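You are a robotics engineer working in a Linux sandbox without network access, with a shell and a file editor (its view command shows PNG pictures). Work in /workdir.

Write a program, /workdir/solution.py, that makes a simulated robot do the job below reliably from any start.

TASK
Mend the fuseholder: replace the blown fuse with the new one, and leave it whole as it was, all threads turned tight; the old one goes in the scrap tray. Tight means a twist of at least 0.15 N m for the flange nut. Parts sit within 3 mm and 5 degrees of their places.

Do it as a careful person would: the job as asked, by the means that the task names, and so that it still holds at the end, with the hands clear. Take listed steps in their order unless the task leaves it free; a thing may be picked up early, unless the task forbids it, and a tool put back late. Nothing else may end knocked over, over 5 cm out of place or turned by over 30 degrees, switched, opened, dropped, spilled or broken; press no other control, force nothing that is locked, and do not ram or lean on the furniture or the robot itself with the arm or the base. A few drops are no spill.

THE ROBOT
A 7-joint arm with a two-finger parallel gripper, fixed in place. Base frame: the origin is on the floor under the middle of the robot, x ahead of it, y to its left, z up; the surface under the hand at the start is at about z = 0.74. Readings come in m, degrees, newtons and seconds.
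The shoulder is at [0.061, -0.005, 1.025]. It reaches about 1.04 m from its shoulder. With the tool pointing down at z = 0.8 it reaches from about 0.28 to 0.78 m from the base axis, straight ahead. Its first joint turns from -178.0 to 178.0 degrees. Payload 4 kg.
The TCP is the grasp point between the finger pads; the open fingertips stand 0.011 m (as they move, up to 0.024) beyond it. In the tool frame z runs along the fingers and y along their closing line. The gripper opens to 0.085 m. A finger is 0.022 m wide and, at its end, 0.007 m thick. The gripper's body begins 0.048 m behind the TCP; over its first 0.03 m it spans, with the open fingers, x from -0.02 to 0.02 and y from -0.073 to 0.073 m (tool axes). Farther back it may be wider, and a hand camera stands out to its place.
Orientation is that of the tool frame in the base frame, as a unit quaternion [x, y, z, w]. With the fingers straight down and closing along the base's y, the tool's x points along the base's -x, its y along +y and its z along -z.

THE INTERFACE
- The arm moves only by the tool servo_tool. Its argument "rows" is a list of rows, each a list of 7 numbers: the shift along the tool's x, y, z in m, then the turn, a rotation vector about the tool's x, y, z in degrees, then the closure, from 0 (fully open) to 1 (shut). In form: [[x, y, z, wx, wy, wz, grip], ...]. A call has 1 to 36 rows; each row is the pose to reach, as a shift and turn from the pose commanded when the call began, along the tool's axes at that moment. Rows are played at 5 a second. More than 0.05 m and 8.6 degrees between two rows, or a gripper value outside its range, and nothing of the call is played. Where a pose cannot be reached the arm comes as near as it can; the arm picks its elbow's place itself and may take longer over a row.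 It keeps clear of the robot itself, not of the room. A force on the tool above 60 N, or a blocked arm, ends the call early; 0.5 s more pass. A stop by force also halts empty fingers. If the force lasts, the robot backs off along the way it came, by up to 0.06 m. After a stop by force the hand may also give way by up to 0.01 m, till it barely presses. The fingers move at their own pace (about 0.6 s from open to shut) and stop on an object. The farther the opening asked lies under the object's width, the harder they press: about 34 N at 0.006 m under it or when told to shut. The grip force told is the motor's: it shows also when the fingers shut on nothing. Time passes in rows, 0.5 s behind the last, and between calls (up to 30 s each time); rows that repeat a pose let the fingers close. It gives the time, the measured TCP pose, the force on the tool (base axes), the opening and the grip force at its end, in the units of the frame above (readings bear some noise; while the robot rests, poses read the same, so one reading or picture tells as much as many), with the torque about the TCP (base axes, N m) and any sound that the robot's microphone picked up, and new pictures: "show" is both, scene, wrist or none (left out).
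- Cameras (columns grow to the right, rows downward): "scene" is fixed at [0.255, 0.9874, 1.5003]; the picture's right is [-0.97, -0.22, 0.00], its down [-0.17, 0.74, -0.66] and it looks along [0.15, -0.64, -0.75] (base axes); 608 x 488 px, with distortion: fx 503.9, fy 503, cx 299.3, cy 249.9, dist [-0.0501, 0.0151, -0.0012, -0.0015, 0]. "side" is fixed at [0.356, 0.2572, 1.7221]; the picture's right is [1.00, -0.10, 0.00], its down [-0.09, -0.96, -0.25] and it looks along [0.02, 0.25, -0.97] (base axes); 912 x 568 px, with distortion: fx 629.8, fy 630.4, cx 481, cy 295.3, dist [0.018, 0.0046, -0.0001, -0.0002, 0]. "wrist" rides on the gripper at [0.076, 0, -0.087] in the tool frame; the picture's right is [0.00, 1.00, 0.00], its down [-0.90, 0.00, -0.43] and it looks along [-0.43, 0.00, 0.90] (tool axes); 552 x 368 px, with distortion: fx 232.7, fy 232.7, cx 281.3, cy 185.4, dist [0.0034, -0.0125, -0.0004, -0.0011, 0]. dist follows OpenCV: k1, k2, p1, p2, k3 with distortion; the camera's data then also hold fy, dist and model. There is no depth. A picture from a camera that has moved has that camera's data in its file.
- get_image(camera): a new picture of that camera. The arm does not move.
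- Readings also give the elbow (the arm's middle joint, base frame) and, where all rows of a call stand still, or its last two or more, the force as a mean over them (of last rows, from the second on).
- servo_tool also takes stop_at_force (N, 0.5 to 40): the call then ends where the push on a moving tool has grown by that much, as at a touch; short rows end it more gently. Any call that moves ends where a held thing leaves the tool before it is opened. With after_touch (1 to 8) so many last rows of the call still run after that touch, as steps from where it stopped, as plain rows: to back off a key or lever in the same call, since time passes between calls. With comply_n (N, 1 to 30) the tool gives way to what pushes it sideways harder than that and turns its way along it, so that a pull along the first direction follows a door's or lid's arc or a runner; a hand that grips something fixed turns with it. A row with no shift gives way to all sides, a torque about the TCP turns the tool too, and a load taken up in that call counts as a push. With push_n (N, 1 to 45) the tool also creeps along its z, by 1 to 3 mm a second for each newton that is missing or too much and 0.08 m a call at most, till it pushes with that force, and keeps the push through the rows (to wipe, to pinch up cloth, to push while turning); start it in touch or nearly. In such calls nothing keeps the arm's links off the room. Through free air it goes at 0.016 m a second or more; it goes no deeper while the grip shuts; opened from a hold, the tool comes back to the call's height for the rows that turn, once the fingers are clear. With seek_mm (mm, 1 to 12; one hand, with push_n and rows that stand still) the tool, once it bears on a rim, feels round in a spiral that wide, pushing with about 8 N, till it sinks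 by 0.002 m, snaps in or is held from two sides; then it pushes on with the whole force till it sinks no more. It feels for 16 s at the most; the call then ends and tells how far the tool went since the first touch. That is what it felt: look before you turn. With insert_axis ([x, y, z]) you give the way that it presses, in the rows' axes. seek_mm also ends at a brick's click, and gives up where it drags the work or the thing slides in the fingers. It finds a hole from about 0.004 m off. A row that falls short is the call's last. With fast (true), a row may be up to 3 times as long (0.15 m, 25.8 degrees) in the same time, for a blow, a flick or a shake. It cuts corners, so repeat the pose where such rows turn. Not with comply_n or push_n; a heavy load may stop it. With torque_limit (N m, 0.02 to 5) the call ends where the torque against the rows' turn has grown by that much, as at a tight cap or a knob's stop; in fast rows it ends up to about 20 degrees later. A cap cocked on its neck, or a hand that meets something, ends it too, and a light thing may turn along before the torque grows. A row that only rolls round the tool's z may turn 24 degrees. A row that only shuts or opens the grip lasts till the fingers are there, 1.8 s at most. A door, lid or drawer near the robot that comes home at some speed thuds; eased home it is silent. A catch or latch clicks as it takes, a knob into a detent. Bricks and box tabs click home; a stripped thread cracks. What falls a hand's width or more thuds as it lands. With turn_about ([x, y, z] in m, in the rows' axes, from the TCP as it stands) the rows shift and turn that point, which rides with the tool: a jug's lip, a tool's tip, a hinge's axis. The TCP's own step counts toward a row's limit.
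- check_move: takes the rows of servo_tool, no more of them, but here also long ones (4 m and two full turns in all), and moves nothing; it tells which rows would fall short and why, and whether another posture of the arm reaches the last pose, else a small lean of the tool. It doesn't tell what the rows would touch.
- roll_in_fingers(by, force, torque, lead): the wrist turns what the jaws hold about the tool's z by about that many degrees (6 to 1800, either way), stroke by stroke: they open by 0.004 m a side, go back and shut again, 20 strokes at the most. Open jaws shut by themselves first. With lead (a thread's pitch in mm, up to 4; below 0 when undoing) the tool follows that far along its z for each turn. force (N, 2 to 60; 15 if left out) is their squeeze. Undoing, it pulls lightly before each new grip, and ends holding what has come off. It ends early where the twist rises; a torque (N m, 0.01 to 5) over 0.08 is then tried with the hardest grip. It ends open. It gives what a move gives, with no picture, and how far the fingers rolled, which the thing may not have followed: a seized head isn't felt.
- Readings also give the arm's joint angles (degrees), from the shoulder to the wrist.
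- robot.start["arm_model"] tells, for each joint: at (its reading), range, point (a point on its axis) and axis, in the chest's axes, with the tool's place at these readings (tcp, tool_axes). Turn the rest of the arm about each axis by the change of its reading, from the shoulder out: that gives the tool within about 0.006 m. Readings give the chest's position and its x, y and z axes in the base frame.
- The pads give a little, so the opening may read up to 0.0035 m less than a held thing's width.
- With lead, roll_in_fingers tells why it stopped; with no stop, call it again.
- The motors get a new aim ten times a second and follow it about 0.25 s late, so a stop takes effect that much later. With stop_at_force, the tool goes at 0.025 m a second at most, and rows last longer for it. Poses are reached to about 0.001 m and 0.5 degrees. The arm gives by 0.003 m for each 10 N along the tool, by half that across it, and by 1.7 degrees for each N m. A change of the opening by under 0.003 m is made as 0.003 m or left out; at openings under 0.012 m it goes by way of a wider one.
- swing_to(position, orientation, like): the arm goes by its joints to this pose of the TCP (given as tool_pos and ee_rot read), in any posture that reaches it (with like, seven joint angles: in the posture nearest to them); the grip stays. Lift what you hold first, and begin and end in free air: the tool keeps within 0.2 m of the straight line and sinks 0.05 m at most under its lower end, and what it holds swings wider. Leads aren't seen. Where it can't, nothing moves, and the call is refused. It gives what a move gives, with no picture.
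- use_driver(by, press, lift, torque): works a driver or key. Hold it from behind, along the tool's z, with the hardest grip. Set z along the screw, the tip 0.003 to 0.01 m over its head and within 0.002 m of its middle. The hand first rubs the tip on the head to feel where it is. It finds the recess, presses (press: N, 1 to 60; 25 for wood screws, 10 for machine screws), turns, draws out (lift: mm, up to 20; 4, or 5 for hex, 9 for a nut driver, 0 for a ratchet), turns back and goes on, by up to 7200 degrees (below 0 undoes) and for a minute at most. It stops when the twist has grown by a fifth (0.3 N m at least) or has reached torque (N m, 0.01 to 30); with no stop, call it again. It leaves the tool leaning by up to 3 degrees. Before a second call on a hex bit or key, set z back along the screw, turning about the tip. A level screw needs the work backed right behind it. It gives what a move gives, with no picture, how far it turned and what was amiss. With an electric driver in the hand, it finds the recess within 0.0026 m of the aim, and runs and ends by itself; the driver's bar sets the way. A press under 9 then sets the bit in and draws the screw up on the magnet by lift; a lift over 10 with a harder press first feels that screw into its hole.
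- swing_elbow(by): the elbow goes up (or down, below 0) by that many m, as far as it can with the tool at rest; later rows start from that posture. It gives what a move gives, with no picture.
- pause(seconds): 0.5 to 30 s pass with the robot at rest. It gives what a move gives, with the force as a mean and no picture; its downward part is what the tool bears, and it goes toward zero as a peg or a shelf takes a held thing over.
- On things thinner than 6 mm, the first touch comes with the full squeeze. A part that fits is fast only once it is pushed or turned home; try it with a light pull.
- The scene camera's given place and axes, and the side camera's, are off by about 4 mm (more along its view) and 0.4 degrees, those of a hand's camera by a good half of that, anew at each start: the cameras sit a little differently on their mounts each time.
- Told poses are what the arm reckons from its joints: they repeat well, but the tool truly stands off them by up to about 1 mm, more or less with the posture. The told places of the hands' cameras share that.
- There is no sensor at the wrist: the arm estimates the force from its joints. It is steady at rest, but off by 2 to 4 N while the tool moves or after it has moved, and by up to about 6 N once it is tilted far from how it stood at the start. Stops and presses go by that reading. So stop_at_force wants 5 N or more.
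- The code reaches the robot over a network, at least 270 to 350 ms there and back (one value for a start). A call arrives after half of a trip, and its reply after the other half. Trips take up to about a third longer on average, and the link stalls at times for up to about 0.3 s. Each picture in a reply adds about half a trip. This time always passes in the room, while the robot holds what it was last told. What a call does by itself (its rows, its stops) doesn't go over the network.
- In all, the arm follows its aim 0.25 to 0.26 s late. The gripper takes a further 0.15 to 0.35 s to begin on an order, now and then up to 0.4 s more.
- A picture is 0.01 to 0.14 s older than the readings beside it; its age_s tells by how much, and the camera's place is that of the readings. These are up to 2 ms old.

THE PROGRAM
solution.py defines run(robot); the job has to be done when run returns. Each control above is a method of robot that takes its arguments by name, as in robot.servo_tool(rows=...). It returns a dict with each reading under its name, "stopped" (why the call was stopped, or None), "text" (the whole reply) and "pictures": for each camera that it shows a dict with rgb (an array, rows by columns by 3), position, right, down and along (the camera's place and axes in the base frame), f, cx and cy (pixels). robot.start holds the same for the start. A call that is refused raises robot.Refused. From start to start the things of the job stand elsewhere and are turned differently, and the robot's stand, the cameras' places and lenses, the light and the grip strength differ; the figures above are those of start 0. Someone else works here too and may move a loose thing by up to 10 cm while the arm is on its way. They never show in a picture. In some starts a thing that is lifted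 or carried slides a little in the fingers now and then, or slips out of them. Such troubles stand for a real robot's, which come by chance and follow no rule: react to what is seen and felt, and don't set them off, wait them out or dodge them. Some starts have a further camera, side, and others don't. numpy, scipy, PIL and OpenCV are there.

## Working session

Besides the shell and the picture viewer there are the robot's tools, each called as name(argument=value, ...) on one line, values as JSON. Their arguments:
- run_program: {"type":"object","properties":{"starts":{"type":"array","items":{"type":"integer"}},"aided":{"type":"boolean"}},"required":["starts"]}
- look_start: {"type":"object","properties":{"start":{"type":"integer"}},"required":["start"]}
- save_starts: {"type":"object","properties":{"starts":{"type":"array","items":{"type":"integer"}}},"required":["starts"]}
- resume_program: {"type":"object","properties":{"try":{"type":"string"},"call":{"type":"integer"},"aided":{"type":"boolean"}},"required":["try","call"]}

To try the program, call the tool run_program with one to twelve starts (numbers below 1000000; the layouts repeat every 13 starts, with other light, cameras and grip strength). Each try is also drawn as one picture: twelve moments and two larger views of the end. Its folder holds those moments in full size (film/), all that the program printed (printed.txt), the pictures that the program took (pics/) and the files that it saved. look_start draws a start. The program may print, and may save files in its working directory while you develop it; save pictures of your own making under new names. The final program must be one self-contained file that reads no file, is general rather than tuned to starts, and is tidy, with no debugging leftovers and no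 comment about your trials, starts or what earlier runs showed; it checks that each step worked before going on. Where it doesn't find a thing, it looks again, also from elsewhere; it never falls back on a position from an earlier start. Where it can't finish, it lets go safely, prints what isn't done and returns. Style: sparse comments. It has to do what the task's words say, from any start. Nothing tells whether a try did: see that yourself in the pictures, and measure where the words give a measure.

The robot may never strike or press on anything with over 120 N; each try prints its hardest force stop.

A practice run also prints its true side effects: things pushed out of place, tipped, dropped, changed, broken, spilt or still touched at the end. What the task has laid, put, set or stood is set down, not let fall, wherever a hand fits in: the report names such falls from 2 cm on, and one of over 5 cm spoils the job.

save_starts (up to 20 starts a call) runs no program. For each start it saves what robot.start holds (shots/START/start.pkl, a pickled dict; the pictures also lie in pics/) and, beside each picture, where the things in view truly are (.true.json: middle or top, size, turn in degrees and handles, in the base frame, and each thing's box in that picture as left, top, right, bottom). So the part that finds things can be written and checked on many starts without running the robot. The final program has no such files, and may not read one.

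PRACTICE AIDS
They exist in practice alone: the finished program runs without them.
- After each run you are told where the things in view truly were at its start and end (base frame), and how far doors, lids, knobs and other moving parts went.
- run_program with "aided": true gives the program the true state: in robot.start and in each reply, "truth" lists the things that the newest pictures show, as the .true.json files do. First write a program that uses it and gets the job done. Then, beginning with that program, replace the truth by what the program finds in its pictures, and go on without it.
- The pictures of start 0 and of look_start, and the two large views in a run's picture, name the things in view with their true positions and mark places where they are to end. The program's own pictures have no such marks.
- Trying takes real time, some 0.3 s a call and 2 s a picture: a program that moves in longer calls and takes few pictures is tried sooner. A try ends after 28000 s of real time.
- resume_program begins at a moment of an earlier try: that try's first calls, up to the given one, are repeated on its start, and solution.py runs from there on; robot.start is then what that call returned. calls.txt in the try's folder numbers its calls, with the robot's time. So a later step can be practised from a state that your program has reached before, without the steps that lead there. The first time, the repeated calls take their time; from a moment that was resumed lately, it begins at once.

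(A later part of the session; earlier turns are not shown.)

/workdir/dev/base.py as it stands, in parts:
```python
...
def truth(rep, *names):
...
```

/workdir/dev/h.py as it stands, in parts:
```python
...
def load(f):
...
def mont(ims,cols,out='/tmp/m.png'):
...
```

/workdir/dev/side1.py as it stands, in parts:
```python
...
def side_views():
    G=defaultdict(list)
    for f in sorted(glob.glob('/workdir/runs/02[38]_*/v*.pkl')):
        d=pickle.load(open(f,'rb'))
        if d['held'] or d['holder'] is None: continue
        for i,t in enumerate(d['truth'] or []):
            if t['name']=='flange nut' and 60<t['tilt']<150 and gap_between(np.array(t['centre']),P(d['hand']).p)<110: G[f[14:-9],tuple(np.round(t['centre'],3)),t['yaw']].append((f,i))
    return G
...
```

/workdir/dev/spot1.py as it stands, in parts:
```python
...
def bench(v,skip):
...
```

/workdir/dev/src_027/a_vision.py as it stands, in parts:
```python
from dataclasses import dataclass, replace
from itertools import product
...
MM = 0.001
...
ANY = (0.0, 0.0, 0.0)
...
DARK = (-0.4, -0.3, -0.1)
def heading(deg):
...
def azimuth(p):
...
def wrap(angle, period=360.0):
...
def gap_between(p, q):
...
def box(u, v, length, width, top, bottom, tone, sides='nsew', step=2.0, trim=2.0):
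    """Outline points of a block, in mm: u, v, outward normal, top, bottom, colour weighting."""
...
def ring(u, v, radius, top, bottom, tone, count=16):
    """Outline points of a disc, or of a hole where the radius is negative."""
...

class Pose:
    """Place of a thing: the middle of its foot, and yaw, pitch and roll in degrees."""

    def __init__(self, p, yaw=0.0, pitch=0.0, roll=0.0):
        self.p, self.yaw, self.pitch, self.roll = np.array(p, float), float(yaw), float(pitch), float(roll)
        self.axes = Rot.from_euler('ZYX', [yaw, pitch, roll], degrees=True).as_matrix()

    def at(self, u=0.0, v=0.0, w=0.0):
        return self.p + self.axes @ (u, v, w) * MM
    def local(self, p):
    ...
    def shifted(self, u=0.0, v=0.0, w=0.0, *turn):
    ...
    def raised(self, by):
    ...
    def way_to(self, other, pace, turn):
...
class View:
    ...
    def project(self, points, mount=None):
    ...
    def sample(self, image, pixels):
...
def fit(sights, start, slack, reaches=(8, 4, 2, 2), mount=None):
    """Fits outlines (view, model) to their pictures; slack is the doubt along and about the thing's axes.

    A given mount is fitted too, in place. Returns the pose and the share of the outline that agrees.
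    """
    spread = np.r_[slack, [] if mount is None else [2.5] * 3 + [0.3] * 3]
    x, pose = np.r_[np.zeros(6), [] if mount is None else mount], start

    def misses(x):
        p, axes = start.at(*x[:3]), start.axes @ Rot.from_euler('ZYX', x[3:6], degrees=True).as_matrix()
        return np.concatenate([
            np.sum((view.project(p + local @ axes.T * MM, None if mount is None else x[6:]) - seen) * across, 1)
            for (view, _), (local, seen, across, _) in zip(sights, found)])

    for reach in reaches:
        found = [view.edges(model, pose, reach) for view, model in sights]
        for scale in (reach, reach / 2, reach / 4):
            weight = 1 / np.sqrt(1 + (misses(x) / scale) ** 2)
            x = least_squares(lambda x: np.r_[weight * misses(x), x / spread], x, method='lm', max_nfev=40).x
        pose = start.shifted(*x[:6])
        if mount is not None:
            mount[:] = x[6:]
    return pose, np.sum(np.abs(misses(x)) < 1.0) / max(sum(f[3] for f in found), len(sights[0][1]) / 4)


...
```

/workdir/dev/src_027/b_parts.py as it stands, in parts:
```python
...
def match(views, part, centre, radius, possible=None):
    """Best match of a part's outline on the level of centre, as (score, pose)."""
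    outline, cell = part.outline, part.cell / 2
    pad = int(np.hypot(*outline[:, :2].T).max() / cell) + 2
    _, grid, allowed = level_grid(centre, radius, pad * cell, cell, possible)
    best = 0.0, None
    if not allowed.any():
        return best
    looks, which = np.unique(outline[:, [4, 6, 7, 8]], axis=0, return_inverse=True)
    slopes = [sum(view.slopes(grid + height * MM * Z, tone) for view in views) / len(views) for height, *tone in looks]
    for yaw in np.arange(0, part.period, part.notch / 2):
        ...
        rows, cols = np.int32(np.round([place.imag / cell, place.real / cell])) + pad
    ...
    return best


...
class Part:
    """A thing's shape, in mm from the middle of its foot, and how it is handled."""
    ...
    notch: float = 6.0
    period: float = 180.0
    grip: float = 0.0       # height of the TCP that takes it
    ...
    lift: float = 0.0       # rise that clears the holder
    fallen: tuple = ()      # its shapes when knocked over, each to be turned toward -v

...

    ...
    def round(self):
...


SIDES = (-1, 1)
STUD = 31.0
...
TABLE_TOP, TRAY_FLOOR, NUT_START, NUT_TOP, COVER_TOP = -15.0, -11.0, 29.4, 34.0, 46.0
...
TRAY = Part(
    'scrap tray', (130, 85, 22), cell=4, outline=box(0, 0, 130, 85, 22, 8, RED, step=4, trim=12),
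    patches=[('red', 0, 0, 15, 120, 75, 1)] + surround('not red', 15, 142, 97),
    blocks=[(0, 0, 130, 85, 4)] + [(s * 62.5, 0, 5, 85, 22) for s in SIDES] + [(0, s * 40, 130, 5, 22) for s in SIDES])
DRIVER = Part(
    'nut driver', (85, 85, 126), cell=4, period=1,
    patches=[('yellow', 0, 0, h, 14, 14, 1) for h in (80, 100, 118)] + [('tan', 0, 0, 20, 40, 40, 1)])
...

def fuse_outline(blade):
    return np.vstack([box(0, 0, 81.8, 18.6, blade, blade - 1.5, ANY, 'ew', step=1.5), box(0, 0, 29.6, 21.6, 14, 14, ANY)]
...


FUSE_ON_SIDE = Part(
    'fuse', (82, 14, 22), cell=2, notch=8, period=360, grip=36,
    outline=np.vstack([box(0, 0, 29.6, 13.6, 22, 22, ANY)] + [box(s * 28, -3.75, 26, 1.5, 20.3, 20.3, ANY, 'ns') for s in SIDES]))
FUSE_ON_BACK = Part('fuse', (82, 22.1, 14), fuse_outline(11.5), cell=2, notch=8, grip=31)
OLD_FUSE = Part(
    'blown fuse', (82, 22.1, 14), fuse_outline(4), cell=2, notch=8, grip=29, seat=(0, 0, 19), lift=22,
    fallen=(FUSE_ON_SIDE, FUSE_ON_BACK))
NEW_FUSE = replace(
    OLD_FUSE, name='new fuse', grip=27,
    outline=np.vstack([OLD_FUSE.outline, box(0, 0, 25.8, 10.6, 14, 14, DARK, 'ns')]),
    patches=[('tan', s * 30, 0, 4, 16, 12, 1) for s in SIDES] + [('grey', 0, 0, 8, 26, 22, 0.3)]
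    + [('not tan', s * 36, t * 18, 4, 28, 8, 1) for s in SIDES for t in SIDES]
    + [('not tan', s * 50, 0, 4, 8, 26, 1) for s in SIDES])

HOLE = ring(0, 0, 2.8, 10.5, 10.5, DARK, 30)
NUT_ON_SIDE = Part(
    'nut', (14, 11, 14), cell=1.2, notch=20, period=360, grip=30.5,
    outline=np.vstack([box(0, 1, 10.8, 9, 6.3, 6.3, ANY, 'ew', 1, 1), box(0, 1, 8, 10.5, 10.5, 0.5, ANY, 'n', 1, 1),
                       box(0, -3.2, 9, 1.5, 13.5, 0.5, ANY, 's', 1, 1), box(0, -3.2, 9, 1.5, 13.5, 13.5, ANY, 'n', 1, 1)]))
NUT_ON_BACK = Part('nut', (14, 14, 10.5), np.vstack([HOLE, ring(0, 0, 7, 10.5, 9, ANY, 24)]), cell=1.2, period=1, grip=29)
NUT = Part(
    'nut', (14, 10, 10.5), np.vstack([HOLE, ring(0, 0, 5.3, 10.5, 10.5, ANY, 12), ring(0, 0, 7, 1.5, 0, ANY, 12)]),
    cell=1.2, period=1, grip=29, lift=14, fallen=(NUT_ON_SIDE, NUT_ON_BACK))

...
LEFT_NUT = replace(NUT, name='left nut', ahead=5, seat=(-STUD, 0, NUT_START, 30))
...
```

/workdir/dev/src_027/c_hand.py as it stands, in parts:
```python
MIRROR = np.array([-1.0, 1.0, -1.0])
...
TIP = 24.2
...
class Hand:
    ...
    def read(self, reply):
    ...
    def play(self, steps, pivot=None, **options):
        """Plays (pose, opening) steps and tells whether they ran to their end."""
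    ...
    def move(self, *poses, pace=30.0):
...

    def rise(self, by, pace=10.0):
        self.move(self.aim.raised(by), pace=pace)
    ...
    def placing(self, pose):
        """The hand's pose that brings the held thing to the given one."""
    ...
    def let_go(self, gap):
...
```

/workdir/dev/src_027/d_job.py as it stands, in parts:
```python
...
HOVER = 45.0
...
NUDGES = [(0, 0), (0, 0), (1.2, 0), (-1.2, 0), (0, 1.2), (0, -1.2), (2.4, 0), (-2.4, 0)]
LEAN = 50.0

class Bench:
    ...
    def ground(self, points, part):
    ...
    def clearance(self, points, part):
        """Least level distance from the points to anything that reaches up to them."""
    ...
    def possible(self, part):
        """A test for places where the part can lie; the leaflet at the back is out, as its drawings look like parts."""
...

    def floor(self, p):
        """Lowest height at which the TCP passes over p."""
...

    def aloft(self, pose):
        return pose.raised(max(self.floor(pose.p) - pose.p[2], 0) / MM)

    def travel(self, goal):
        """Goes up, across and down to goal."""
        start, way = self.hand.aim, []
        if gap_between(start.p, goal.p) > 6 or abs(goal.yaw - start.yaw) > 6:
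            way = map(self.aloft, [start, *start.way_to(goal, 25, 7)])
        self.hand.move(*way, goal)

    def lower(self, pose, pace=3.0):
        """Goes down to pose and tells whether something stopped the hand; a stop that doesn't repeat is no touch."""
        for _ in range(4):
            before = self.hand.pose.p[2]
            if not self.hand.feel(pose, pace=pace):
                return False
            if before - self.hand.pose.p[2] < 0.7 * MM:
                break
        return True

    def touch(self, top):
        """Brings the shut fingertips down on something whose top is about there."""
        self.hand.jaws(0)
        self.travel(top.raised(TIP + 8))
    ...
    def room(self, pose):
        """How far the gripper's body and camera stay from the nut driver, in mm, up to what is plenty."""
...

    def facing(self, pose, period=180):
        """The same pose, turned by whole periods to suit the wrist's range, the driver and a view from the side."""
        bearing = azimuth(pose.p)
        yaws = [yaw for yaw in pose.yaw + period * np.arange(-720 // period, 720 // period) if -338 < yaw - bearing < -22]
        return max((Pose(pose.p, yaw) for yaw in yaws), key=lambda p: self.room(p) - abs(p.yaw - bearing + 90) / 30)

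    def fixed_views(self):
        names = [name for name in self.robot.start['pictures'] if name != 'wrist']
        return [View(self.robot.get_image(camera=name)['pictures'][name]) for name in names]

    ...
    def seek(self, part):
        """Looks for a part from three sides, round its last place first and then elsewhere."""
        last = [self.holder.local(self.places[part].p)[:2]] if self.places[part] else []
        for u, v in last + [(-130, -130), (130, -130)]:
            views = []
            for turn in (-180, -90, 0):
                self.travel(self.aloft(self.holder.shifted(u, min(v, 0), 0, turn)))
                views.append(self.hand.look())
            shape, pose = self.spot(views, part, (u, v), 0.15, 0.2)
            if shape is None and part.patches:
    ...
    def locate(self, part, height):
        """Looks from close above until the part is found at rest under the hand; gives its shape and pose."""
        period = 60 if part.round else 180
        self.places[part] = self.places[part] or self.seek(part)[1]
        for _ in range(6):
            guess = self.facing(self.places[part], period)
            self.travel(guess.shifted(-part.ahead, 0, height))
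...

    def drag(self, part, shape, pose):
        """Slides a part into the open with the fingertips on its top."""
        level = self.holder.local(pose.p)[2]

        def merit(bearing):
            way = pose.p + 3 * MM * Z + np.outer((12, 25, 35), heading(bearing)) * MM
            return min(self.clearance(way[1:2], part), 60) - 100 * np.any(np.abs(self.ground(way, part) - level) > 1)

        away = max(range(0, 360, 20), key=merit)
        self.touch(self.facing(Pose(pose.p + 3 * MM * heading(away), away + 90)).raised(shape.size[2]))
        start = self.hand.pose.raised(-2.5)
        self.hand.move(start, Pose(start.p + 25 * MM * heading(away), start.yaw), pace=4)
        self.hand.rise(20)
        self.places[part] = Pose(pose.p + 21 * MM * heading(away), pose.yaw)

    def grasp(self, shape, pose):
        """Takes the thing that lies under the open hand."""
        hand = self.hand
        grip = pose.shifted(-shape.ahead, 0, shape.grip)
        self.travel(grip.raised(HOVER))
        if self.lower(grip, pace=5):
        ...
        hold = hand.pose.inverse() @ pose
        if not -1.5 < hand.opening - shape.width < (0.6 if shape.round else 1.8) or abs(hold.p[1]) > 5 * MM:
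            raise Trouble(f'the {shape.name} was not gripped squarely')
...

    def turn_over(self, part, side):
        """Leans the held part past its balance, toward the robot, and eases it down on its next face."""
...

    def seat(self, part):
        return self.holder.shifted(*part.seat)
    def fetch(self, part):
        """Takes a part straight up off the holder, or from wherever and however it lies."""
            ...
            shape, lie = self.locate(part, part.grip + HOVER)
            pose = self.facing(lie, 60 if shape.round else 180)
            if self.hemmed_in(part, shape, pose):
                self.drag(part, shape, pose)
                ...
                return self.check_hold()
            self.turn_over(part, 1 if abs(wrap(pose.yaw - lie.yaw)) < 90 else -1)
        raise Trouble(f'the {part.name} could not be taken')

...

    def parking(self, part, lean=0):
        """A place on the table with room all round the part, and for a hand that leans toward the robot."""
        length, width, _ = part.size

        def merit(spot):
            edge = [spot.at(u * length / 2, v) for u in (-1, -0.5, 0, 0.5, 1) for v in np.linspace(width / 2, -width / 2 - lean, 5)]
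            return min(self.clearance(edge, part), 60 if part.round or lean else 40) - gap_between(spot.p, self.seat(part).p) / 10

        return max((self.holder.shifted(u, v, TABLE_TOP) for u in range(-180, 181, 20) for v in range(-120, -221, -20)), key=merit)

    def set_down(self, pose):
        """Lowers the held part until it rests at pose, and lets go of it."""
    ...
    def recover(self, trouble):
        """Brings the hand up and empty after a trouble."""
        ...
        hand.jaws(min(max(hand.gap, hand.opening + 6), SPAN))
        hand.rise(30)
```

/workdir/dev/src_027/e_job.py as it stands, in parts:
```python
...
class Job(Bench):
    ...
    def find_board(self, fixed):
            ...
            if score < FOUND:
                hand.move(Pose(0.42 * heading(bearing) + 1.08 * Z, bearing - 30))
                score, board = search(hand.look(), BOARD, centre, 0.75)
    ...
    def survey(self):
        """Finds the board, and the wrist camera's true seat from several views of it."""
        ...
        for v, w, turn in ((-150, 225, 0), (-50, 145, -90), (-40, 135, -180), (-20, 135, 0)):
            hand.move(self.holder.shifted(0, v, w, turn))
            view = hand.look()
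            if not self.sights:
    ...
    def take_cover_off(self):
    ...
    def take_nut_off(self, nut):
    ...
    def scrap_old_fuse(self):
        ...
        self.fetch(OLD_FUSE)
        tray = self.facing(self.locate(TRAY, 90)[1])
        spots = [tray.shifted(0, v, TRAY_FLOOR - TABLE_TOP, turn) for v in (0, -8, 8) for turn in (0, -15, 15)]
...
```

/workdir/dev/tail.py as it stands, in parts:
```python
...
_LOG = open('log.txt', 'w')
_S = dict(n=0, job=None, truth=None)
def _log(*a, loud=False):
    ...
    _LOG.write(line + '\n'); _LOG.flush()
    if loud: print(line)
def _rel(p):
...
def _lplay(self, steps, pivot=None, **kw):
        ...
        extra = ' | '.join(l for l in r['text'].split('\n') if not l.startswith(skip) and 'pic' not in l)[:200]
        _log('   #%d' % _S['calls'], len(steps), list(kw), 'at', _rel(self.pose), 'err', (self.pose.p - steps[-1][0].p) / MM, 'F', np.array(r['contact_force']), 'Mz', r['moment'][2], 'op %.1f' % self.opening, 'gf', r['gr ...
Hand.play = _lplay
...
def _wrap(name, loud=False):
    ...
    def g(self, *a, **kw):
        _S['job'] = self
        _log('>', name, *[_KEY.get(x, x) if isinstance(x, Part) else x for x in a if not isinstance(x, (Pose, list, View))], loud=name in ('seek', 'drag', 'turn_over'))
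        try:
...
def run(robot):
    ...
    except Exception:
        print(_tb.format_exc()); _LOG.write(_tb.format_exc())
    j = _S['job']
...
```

View /tmp/m.png

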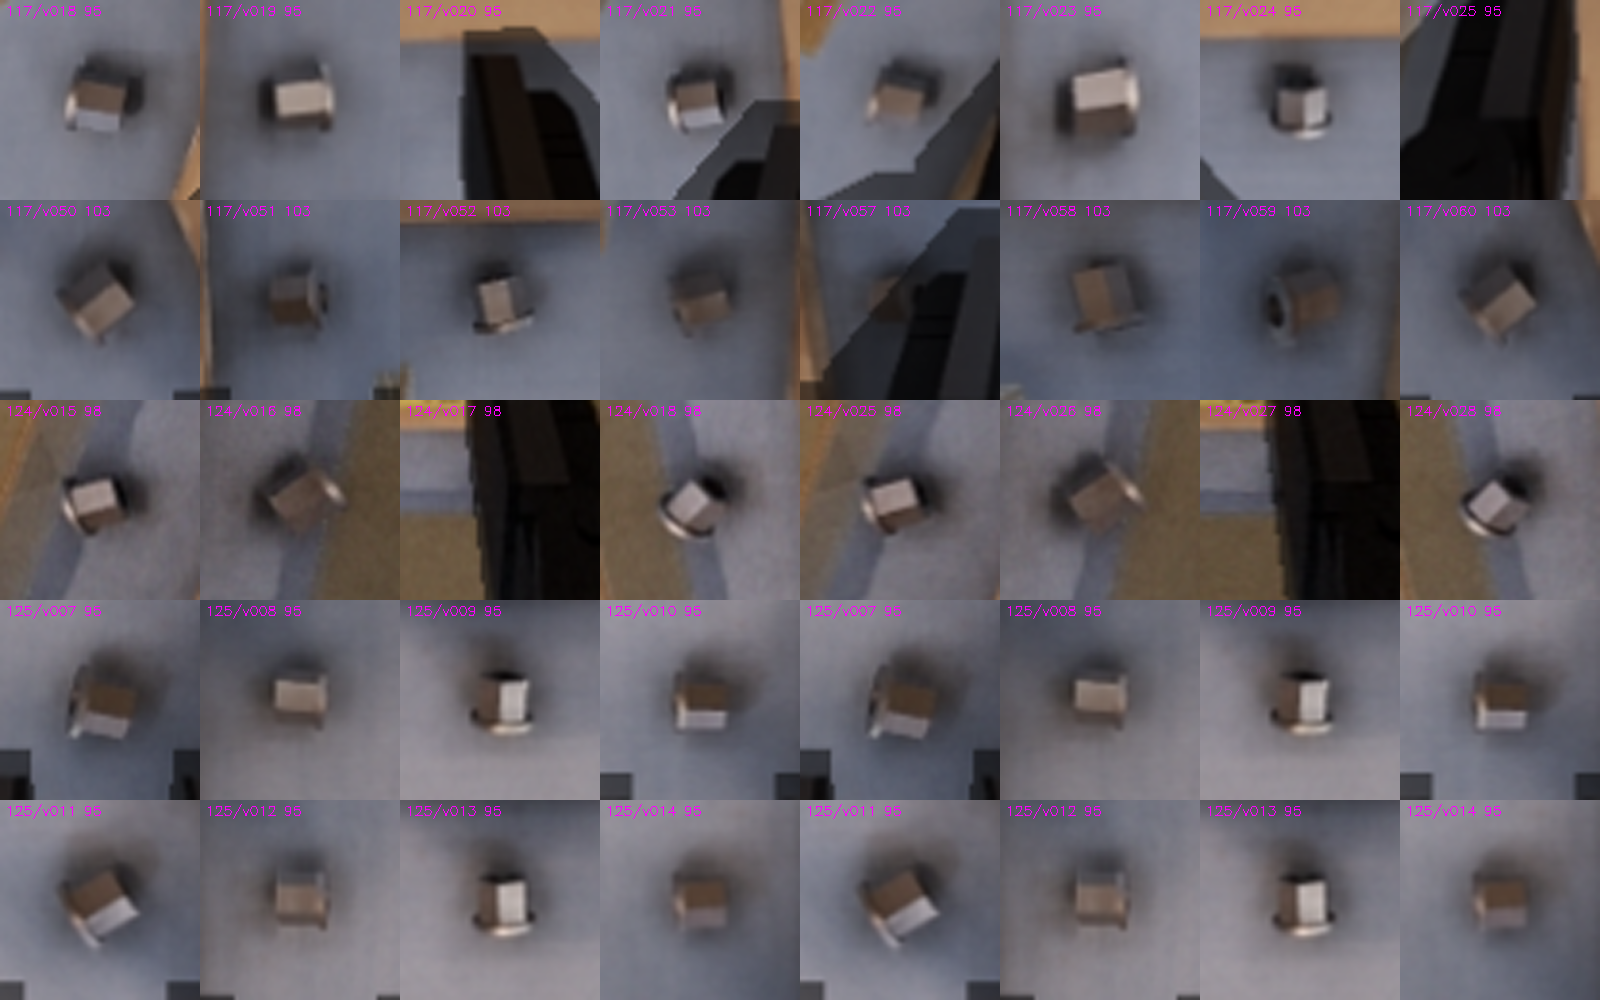

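```bash
cd /workdir && python - <<'E'
def sub(f,a,b):
    s=open(f).read(); assert s.count(a)==1,(f,a,s.count(a)); open(f,'w').write(s.replace(a,b))
H,D,J,B,V='src/c_hand.py','src/d_job.py','src/e_job.py','src/b_parts.py','src/a_vision.py'
sub(H,'''    def rise(self, by, pace=10.0):''','''    def swing(self, pose):
        """Goes to a pose high in the air with the shoulder forward and the elbow up, clear of the joints' ends."""
        bearing, turn = azimuth(pose.p), Rot.from_matrix(pose.axes * MIRROR).as_quat()
        with suppress(self.robot.Refused):
            self.read(self.robot.swing_to(position=pose.p.tolist(), orientation=turn.tolist(),
                                          like=[bearing, 25, 0, 85, 0, 70, pose.yaw - bearing + 180]))
            self.aim = self.pose
        self.move(pose)

    def lift_elbow(self):
        with suppress(self.robot.Refused):
            self.read(self.robot.swing_elbow(by=0.4))

    def rise(self, by, pace=10.0):''')
sub(V,"from dataclasses import","from contextlib import suppress\nfrom dataclasses import")
sub(J,"hand.move(Pose(0.42 * heading(bearing) + 1.08 * Z, bearing - 30))","hand.swing(Pose(0.42 * heading(bearing) + 1.08 * Z, bearing - 30))")
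sub(J,"            hand.move(self.holder.shifted(0, v, w, turn))\n","            (hand.move if self.sights else hand.swing)(self.holder.shifted(0, v, w, turn))\n")
sub(J,"self.facing(self.locate(TRAY, 90)[1])","self.facing(self.locate(TRAY, 75)[1])")
s=open(D).read()
a=s.index("    def floor(self"); b=s.index("    def lower(self")
s=s[:a]+'''    def aloft(self, pose):
        """The pose, raised to pass over what lies there. A load stays low, so that a slip does little harm."""
        hand, driver = self.hand, self.places.get(DRIVER)
        clear = 60
        if hand.held:
            load, (length, width, _) = pose @ hand.hold, hand.held.size
            tops, gaps = self.gaps(np.array([load.at(u * length, v * width) for u in ACROSS for v in ACROSS]), self.carried)
            clear = np.where(gaps < 22, tops, TABLE_TOP).max() + 12
        if driver and gap_between(pose.p, driver.p) < 100:
            clear = 125
        floor = self.holder.p[2] + clear * MM + (-hand.hold.p[2] if hand.held else TIP * MM)
        return pose.raised(max(floor - pose.p[2], 0) / MM)

    def travel(self, goal):
        """Goes up, across and down to goal."""
        start, way = self.hand.aim, []
        if gap_between(start.p, goal.p) > 6 or abs(goal.yaw - start.yaw) > 6:
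            way = [start, *start.way_to(goal, 15 if self.hand.held else 25, 7)]
            if self.hand.held:
                way = [pose.raised(-100) for pose in way]
        self.hand.move(*map(self.aloft, way), goal)

'''+s[b:]
a=s.index("    def facing(self"); b=s.index("    def fixed_views(self")
s=s[:a]+'''    def facing(self, pose, period=180):
        """The same pose, turned by whole periods to suit the wrist's range, the driver and a view from the side."""
        def merit(pose):
            wrist = pose.yaw - azimuth(pose.p) + 180
            return self.room(pose) - abs(wrist - 90) / 30 - 100 * max(abs(wrist) - 158, 0)

        return max((Pose(pose.p, pose.yaw + turn) for turn in range(-720, 720, period)), key=merit)

'''+s[b:]
a=s.index("    def drag(self"); b=s.index("    def grasp(self")
s=s[:a]+'''    def drag(self, part, shape, pose):
        """Slides a part into the open with the fingertips on its top."""
        level, top = self.holder.local(pose.p)[2], pose.p + shape.size[2] * MM * Z

        def plan(bearing, length, turn):
            step = heading(self.holder.yaw + bearing) * MM
            start, end = (Pose(top + step * out, self.holder.yaw + turn) for out in (4, 4 + length))
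            tips = [at.at(u, v) for at in (start, end) for u in (-11, 0, 11) for v in (-7, 7)]
            way = pose.p + 3 * MM * Z + np.outer((0.5, 1, 1.3), step * length)
            merit = min(self.clearance(way[1:2], part), 60) + 20 * min(self.clearance(tips, part), 3)
            return merit - 100 * np.any(np.abs(self.ground(way, part) - level) > 1), start, end.p - start.p

        _, start, pull = max((plan(*choice) for choice in product(range(0, 360, 15), (15, 25), (0, 45, 90, 135))), key=lambda p: p[0])
        self.touch(self.facing(start))
        start = self.hand.pose.raised(-2.5)
        self.hand.move(start, Pose(start.p + pull, start.yaw), pace=4)
        self.hand.rise(20)
        self.places[part] = Pose(pose.p + 0.8 * pull, pose.yaw)

'''+s[b:]
a=s.index("    def turn_over(self"); b=s.index("    def seat(self")
s=s[:a]+'''    def turn_over(self, part):
        """Leans the held part well past its balance and eases it down on its next face."""
        hand, spot = self.hand, self.parking(part, lean=120)
        upright, leant = hand.placing(spot).raised(HOVER), hand.placing(spot.shifted(0, 0, 8, 0, LEAN))
        self.travel(upright)
        hand.move(leant.raised(HOVER), leant.raised(10))
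        self.lower(leant.raised(-10))
        hand.rise(2)
        hand.let_go(hand.held.width + 12)
        self.places[part] = spot.shifted(hand.hold.p[0] / MM, 0, 0, 90)
        hand.move(hand.aim.raised(HOVER), upright)
        hand.lift_elbow()

'''+s[b:]
s=s.replace("LEAN = 50.0","ACROSS = (-0.5, -0.25, 0, 0.25, 0.5)\nLEAN = 70.0")
a=s.index("    def parking(self"); b=s.index("    def set_down(self")
s=s[:a]+'''    def parking(self, part, lean=0):
        """A place on the table with room all round the part, and for a hand that leans to the right."""
        length, width, _ = part.size

        def merit(spot):
            edge = [spot.at(u * (length + lean) + lean / 2, v * width) for u in ACROSS for v in ACROSS]
            return min(self.clearance(edge, part), 60) - gap_between(spot.p, self.seat(part).p) / 10

        return max((self.holder.shifted(u, v, TABLE_TOP) for u in range(-180, 181, 20) for v in range(-120, -221, -20)), key=merit)

'''+s[b:]
open(D,'w').write(s)
sub(D,"            pose = self.facing(lie, 60 if shape.round else 180)\n","            pose = self.facing(lie, max(shape.period, 60))\n")
sub(D,"            self.turn_over(part, 1 if abs(wrap(pose.yaw - lie.yaw)) < 90 else -1)\n","            self.turn_over(part)\n")
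sub(D,"        period = 60 if part.round else 180\n","")
sub(D,"self.facing(self.places[part], period)","self.facing(self.places[part], max(part.period, 60))")
sub(D,"        hand.rise(30)","        hand.rise(30)\n        hand.lift_elbow()")
sub(B,"    period: float = 180.0","    period: int = 180")
E
grep -n "floor(" src/*.py dev/tail.py
```

```text
(no output)
```

```bash
cd /workdir && python - <<'E'
def sub(f,a,b):
    s=open(f).read(); assert s.count(a)==1,(f,a,s.count(a)); open(f,'w').write(s.replace(a,b))
H,D,J,B,V='src/c_hand.py','src/d_job.py','src/e_job.py','src/b_parts.py','src/a_vision.py'
sub(D,"spot.shifted(hand.hold.p[0] / MM, 0, 0, 90)","spot.shifted(6)")
sub(D,"if not -1.5 < hand.opening - shape.width < (0.6 if shape.round else 1.8)","if not -2.4 < hand.opening - shape.width < (0.6 if shape.round else 2.4)")
s=open(B).read()
a=s.index("def fuse_outline"); b=s.index("NEW_FUSE = replace(")
s=s[:a]+'''FUSE_ON_SIDE = Part(
    'fuse', (14, 30, 22), cell=2, notch=8, period=360, grip=26.5, ahead=10,
    outline=np.vstack([box(0, 0, 13.6, 29.6, 22, 22, ANY)] + [box(3.75, s * 28, 1.5, 26, 20.3, 20.3, ANY, 'ew') for s in SIDES]))
OLD_FUSE = Part(
    'blown fuse', (82, 22.1, 14), cell=2, notch=8, grip=29, seat=(0, 0, 19), lift=22, fallen=(FUSE_ON_SIDE,),
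    outline=np.vstack([box(0, 0, 81.8, 18.6, 4, 2.5, ANY, 'ew', step=1.5), box(0, 0, 29.6, 21.6, 14, 14, ANY)]
                      + [box(s * 28, 0, 26, 18.6, 4, 2.5, ANY, 'ns') for s in SIDES]
                      + [ring(s * STUD, 0, -3.6, 4, 2.5, ANY) for s in SIDES]))
'''+s[b:]
a=s.index("HOLE = ring("); b=s.index("NUT_ON_BACK = ")
s=s[:a]+'''
def nut_on_side(tilt, corners):
    """A nut that rests on its flange's rim and its far end, with the hexagon's upper corners at these angles."""
    lie = Pose((4.7 * MM, 0, 7 * MM), 0, -tilt)

    def at(radius, angle, height):
        return lie.at(*radius * heading(angle)[:2], height) / MM

    edges = [[at(5.77, a, 1.5), at(5.77, a, 10.5)] for a in corners] + [[at(5.77, a, 10.5) for a in corners]]
    edges.append([at(7, a, 0) for a in range(-90, 91, 30)])
    return Part('nut', (11, 12, 13), np.vstack([wire(edge) for edge in edges]), cell=1.2, notch=20, period=360, grip=26.5, ahead=8)


HOLE = ring(0, 0, 2.8, 10.5, 10.5, DARK, 30)
NUT_ON_CORNER, NUT_ON_FLAT = nut_on_side(97, (-60, 0, 60)), nut_on_side(103, (-90, -30, 30, 90))
'''+s[b:]
s=s.replace("cell=1.2, period=1, grip=29)\nNUT =","cell=1.2, period=1, grip=26.5, ahead=8)\nNUT =").replace("fallen=(NUT_ON_SIDE, NUT_ON_BACK)","fallen=(NUT_ON_CORNER, NUT_ON_FLAT, NUT_ON_BACK)")
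s=s.replace("    slopes = [sum(view.slopes(grid + height * MM * Z, tone) for view in views) / len(views) for height, *tone in looks]",
"""    count = np.maximum(sum(view.sample(view.clear, view.project(grid)) for view in views), 0.75 * len(views))
    slopes = [sum(view.slopes(grid + height * MM * Z, tone) for view in views) / count for height, *tone in looks]""")
s=s.replace("each to be turned toward -v","with its foot toward +u")
open(B,'w').write(s)
sub(V,'''class Pose:''','''def wire(corners):
    """Outline points along the edges between corners (u, v, height), on a few levels."""
    return np.array([(u, v, *heading(azimuth(b - a) + 90)[:2], *[3 * round(w / 3)] * 2, *ANY)
                     for a, b in zip(corners, corners[1:])
                     for u, v, w in np.linspace(a, b, int(np.linalg.norm(b - a)) + 1)[1:-1]])


class Pose:''')
E
python dev/build.py && cd dev && cat > side2.py <<'E'
from side1 import *
def sets():
    out=[]
    for k,g in side_views().items():
        fs=[f for f,i in g]; n=0
        if k[0][:3]=='023': out.append((fs[:3] if '108' in k[0] else fs[:2],g[0][1])); continue
        for j in range(len(g)-2):
            d=[pickle.load(open(f,'rb')) for f in fs[j:j+3]]; y=[round(x['hand'][3]-x['holder'][3]) for x in d]
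            if abs(y[0]+180)<3 and abs(y[1]+90)<3 and abs(y[2])<3 and n<3: out.append((fs[j:j+3],g[j][1])); n+=1
    return out
def one3(c):
    fs,i=c; vs=[load(f) for f in fs]; v=vs[0]; t=v.truth[i]; b=bench(v,t); part=LEFT_NUT; tp=np.array(t['centre'])
    near=v.holder.local(tp)[:2]; out=[]; ims=[]
    for k,shape in enumerate((part,*part.fallen)):
        slack = (5, 5, 0.2, 0.01 if shape.round else 6, 0.05, 0.05)
        s,p=match(vs, shape, b.holder.at(near[0], near[1], -15), .012)
        pose, share = fit([(view, shape.outline) for view in vs], p, slack, (3, 2, 2))
        if k in (1,2): ims.append((s*share,shape,pose))
        worst=0
        if FAR:
            b.places[NUT]=Pose([*tp[:2],.74])
            for level in (-15,0,21):
                s2,p2=match(vs, shape, b.holder.at(near[0], near[1], level), .1, lambda q:b.possible(part)(q)&(np.linalg.norm((q-tp)[:,:2],axis=1)>.018))
                if p2: worst=max(worst,s2*fit([(view, shape.outline) for view in vs], p2, slack, (3, 2, 2))[1])
        out.append('%.2f*%.2f=%.2f e%3.1f y%4.0f [%.2f]'%(s,share,s*share,gap_between(pose.p,tp),wrap(pose.yaw-t['yaw']),worst))
    _,shape,pose=max(ims,key=lambda x:x[0]); ims=[]
    for v in (vs*2)[:3]:
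        c=v.project(tp); r=20; sc=5
        im=cv2.resize(np.uint8(cv2.getRectSubPix(v.rgb,(2*r,2*r),tuple(map(float,c)))),None,fx=sc,fy=sc,interpolation=cv2.INTER_CUBIC)
        for q in v.project(pose.p+shape.outline[:,[0,1,4]]@pose.axes.T*MM): cv2.circle(im,tuple(np.int32((q-c+r)*sc)),1,(0,255,0),-1)
        ims.append(im)
    return (fs[0][23:-4],'off %2.0f'%gap_between(tp,vs[0].hand.p),t['tilt'],*out),ims
FAR=len(sys.argv)>1
if __name__=='__main__':
    R=Pool(2).map(one3,sets())
    for r,_ in R: print(*r,sep=' | ')
    mont([i for _,ims in R for i in ims],9)
E
time OMP_NUM_THREADS=1 python side2.py far
```

```text
108/v021 | off  5 | 103 | 0.30*0.31=0.09 e4.4 y 133 [0.17] | 0.39*0.49=0.19 e3.3 y  11 [0.19] | 0.36*0.65=0.24 e1.3 y   3 [0.16] | 0.28*0.27=0.08 e8.9 y 133 [0.17]
111/v027 | off  4 | 95 | 0.51*0.50=0.26 e5.2 y 179 [0.09] | 0.42*0.50=0.21 e7.4 y 176 [0.23] | 0.37*0.41=0.15 e6.2 y 179 [0.13] | 0.49*0.48=0.24 e5.2 y 179 [0.05]
117/v019 | off 52 | 95 | 0.26*0.41=0.11 e7.6 y-155 [0.14] | 0.55*0.89=0.49 e1.1 y  78 [0.12] | 0.49*0.65=0.32 e2.6 y  77 [0.13] | 0.27*0.31=0.08 e7.5 y-155 [0.14]
117/v023 | off 85 | 95 | 0.39*0.40=0.15 e7.7 y-155 [0.15] | 0.54*0.80=0.43 e1.0 y  78 [0.14] | 0.37*0.61=0.23 e2.2 y  74 [0.11] | 0.39*0.36=0.14 e7.5 y-155 [0.10]
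117/v029 | off 67 | 95 | 0.26*0.22=0.06 e7.8 y-155 [0.11] | 0.36*0.61=0.22 e0.8 y  77 [0.11] | 0.32*0.29=0.09 e2.9 y  73 [0.08] | 0.26*0.42=0.11 e2.4 y-155 [0.11]
117/v051 | off  3 | 103 | 0.24*0.28=0.07 e5.1 y 123 [0.19] | 0.36*0.54=0.20 e2.9 y   2 [0.13] | 0.35*0.57=0.20 e1.0 y   3 [0.12] | 0.22*0.29=0.06 e8.4 y 123 [0.12]
117/v057 | off 70 | 103 | 0.23*0.34=0.08 e7.2 y 123 [0.09] | 0.25*0.36=0.09 e2.3 y  -3 [0.17] | 0.27*0.53=0.15 e1.2 y   0 [0.07] | 0.26*0.38=0.10 e7.1 y 123 [0.10]
117/v061 | off  4 | 103 | 0.26*0.32=0.08 e4.9 y 123 [0.17] | 0.38*0.54=0.20 e2.8 y   3 [0.17] | 0.32*0.51=0.16 e1.0 y   1 [0.14] | 0.22*0.30=0.07 e8.3 y 123 [0.12]
124/v016 | off 93 | 98 | 0.27*0.31=0.08 e7.7 y  -9 [0.14] | 0.31*0.58=0.18 e1.4 y -94 [0.10] | 0.27*0.49=0.13 e2.7 y  77 [0.12] | 0.31*0.42=0.13 e7.3 y  -9 [0.19]
124/v026 | off 93 | 98 | 0.27*0.36=0.10 e8.8 y  -9 [0.20] | 0.36*0.57=0.20 e1.0 y -98 [0.12] | 0.27*0.46=0.13 e4.3 y  82 [0.12] | 0.30*0.50=0.15 e8.0 y  -9 [0.21]
124/v036 | off 93 | 98 | 0.24*0.31=0.07 e7.4 y  -9 [0.19] | 0.35*0.62=0.22 e1.0 y -96 [0.15] | 0.27*0.55=0.15 e4.1 y -93 [0.10] | 0.29*0.45=0.13 e7.7 y  -9 [0.20]
125/v008 | off  6 | 95 | 0.32*0.35=0.11 e2.8 y -98 [0.09] | 0.53*0.77=0.41 e0.8 y  82 [0.12] | 0.36*0.57=0.21 e2.8 y  77 [0.06] | 0.33*0.40=0.13 e7.5 y -98 [0.11]
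125/v012 | off  1 | 95 | 0.28*0.38=0.10 e7.6 y-104 [0.09] | 0.46*0.75=0.35 e0.9 y  80 [0.10] | 0.32*0.50=0.16 e2.6 y  79 [0.11] | 0.31*0.39=0.12 e7.3 y-104 [0.08]
125/v016 | off  2 | 95 | 0.29*0.37=0.11 e3.4 y-102 [0.03] | 0.55*0.78=0.43 e1.0 y  82 [0.07] | 0.43*0.57=0.24 e2.6 y  80 [0.06] | 0.33*0.34=0.11 e7.1 y-102 [0.05]
125/v020 | off  1 | 95 | 0.28*0.30=0.08 e7.4 y-102 [0.05] | 0.55*0.86=0.47 e0.6 y  78 [0.05] | 0.38*0.53=0.20 e2.0 y  78 [0.06] | 0.32*0.40=0.13 e2.7 y-102 [0.04]
125/v024 | off  1 | 95 | 0.27*0.28=0.08 e6.9 y-102 [0.03] | 0.51*0.73=0.37 e0.6 y  80 [0.05] | 0.41*0.54=0.22 e2.0 y  75 [0.07] | 0.31*0.41=0.13 e3.2 y-102 [0.04]
real	1m26.115s
user	2m45.629s
sys	0m3.380s
```

View /tmp/m.png

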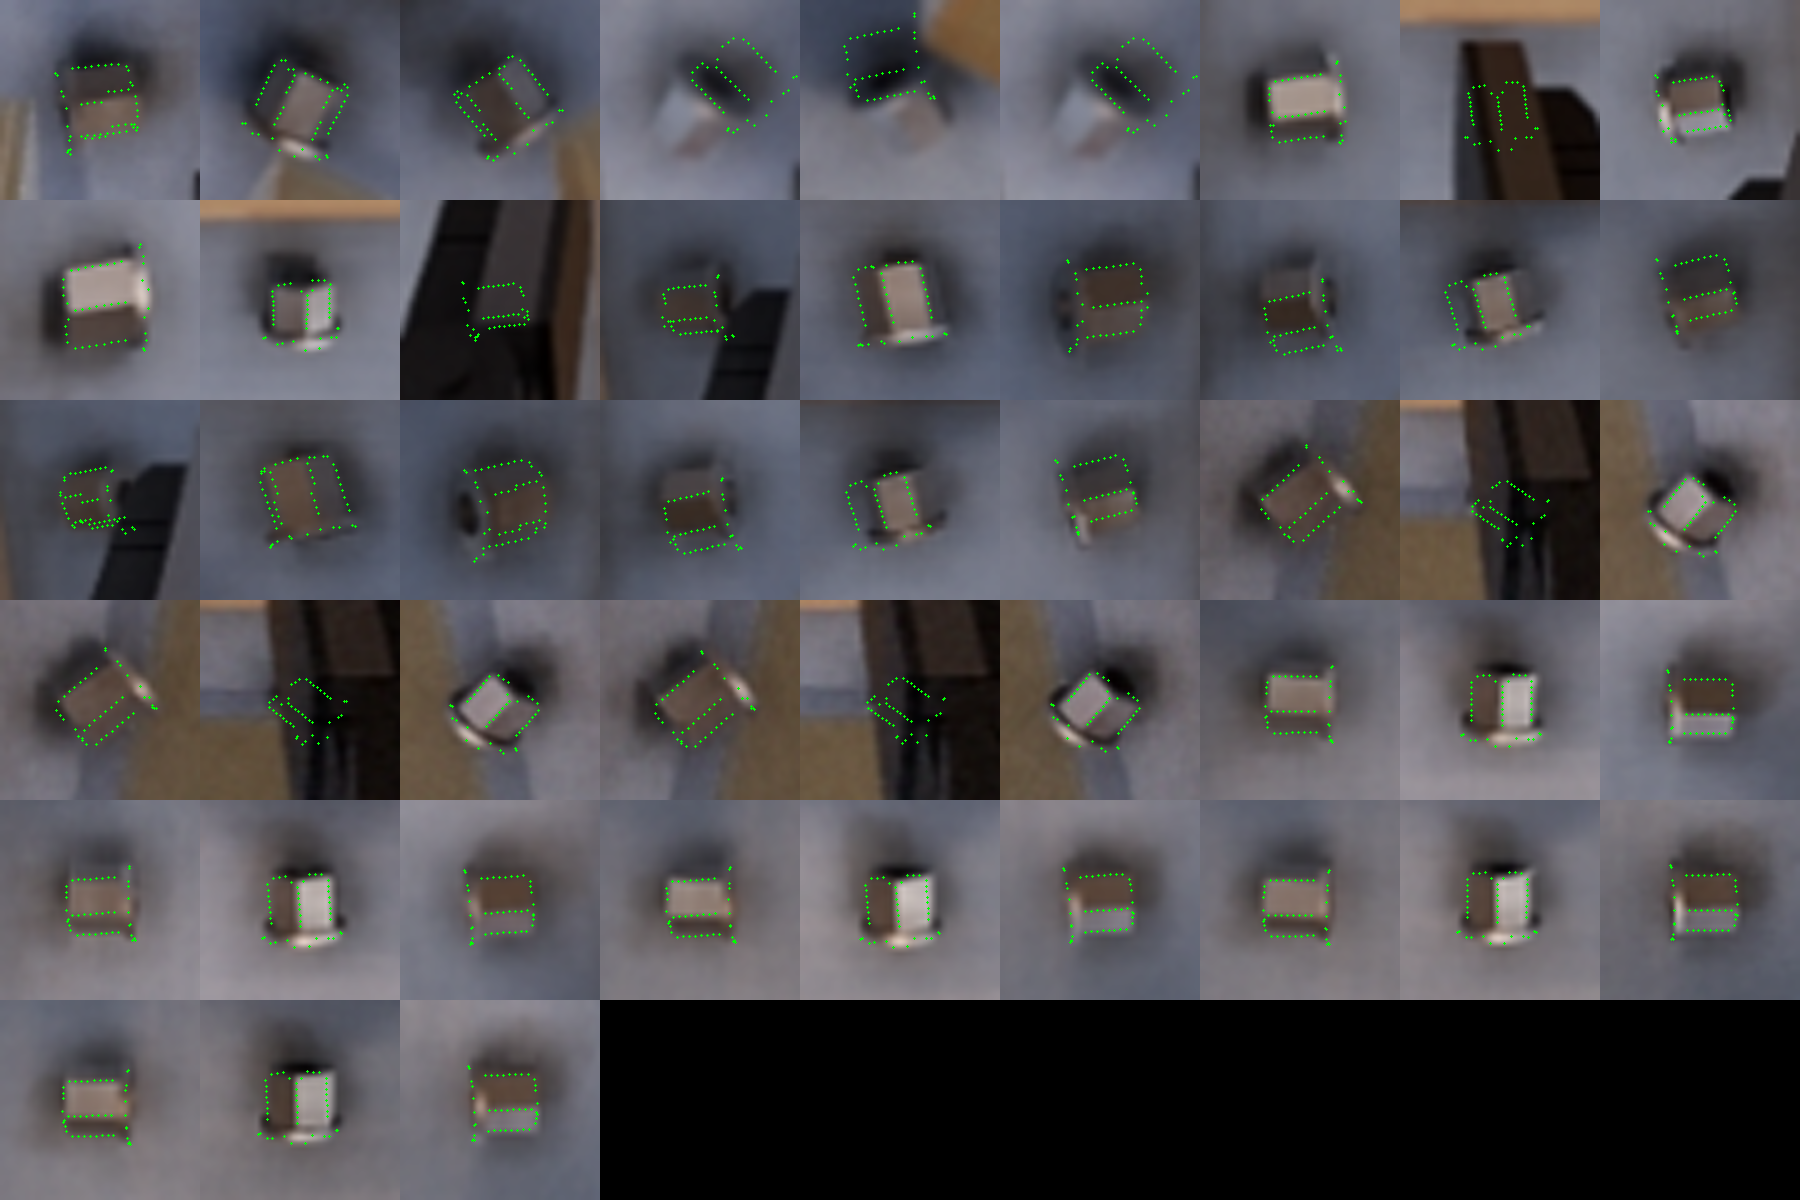

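```bash
cd /workdir && python - <<'E'
def sub(f,a,b):
    s=open(f).read(); assert s.count(a)==1,(f,a,s.count(a)); open(f,'w').write(s.replace(a,b))
H,D,J,B,V='src/c_hand.py','src/d_job.py','src/e_job.py','src/b_parts.py','src/a_vision.py'
sub(D,'''            views = []
            for turn in (-180, -90, 0):
                self.travel(self.aloft(self.holder.shifted(u, min(v, 0), 0, turn)))
''','''            views, middle = [], self.holder.at(u, min(v, 0))
            for turn in (-315, -225, -135, -45):
                self.travel(self.aloft(Pose(middle, azimuth(middle) + turn)))
''')
sub(D,"from three sides","from all sides")
sub(D,"(u, v), 0.15, 0.2)","(u, v), 0.13, 0.16)")
T='dev/tail.py'
sub(T,"    if loud: print(line)","    if loud: _S['loud'].append(line)\n_print = print\ndef print(*a):\n    _log('PRINT', *a, loud=True)")
sub(T,"_S = dict(n=0, job=None, truth=None)","_S = dict(n=0, job=None, truth=None, loud=[])")
sub(T,"print(_tb.format_exc()); _LOG","_print(_tb.format_exc()[-600:]); _LOG")
sub(T,"'el %.2f' % r['elbow'][2],","'el %.2f' % r['elbow'][2], 'J', '/'.join('%.0f' % r['joint angles'][k] for k in (0, 1, 2, 6)),")
open(T,'a').write('''    open('loud.txt', 'w').write('\\n'.join(_S['loud']) + '\\n')
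    _print(sum('PRINT Trouble' in l for l in _S['loud']), 'troubles,', sum('> seek' in l for l in _S['loud']), 'seeks;', ([l for l in _S['loud'] if 'PRINT' in l] or [''])[-1][13:70])
''')
E
cat > dev/exp5.py <<'E'
def _run(robot):
    job = Job(robot); hand = job.hand; rng = np.random.default_rng(int(robot.start['pictures']['wrist']['rgb'].sum()))
    job.survey(); job.take_cover_off(); job.take_nut_off(LEFT_NUT)
    def true(name, what):
        hand.play([(hand.aim, hand.gap)], show='both')
        for t in hand.reply['truth']:
            if t['name'] == name and 'centre' in t and abs(job.holder.local(np.array(t['centre']))[:2] - (31, 0)).max() > 3:
                print(what, job.holder.local(np.array(t['centre'])).round(), 'tilt', t['tilt'])
    def get(part, name, what):
        true(name, what + ' before')
        t0 = hand.reply['clock']
        for k in range(3):
            try:
                job.fetch(part); true(name, what + ' got in %.0f s' % (hand.reply['clock'] - t0)); return True
            except Trouble as e:
                print('Trouble', e); job.recover(e)
    nut = LEFT_NUT
    def lay():
        job.set_down(job.parking(nut)); p = job.places[nut]
        job.grasp(replace(nut, ahead=8, grip=26.5), p); hand.rise(15); job.turn_over(nut)
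    job.fetch(nut); lay()
    if not get(nut, 'flange nut', 'side'): return
    lay()
    shape, lie = job.locate(nut, 74)
    if shape is not nut and not shape.round:
        job.grasp(shape, job.facing(lie.shifted(0, 0, 0, 180), 360)); hand.rise(15); job.turn_over(nut)
    if not get(nut, 'flange nut', 'back'): return
    for u, v, w in [(rng.uniform(-100, 100), -72, -15), [(-90, 16, 0), (20, -37, 0), (-75, -20, 0)][rng.integers(3)]]:
        p = job.holder.shifted(u, v, w, 0)
        job.travel(hand.placing(p).raised(25)); job.lower(hand.placing(p).raised(-5)); hand.let_go(14); hand.rise(50); job.places[nut] = p
        if not get(nut, 'flange nut', 'edge'): return
    job.set_down(job.parking(nut))
    job.fetch(NEW_FUSE); spot = job.parking(NEW_FUSE, 120).shifted(0, 0, 0, -90)
    job.travel(hand.placing(spot).raised(70)); leant = hand.placing(spot.shifted(0, 0, 11, 0, 0, -72))
    hand.move(leant.raised(70), leant.raised(45)); job.lower(leant); hand.rise(2); hand.let_go(30); hand.move(hand.aim.shifted(w=35), pace=5); hand.move(hand.aim.raised(30), spot.raised(90)); job.places[NEW_FUSE] = spot
    get(NEW_FUSE, 'new fuse', 'fuse')
E
python - <<'E'
s=open('/workdir/dev/tail.py').read()
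s=s.replace("_KEY.get(x, x) if isinstance(x, Part)","_KEY.get(x, x.name) if isinstance(x, Part)")
open('/workdir/dev/tail.py','w').write(s)
E
python dev/build.py dev/tail.py dev/exp5.py
```

```text
(no output)
```

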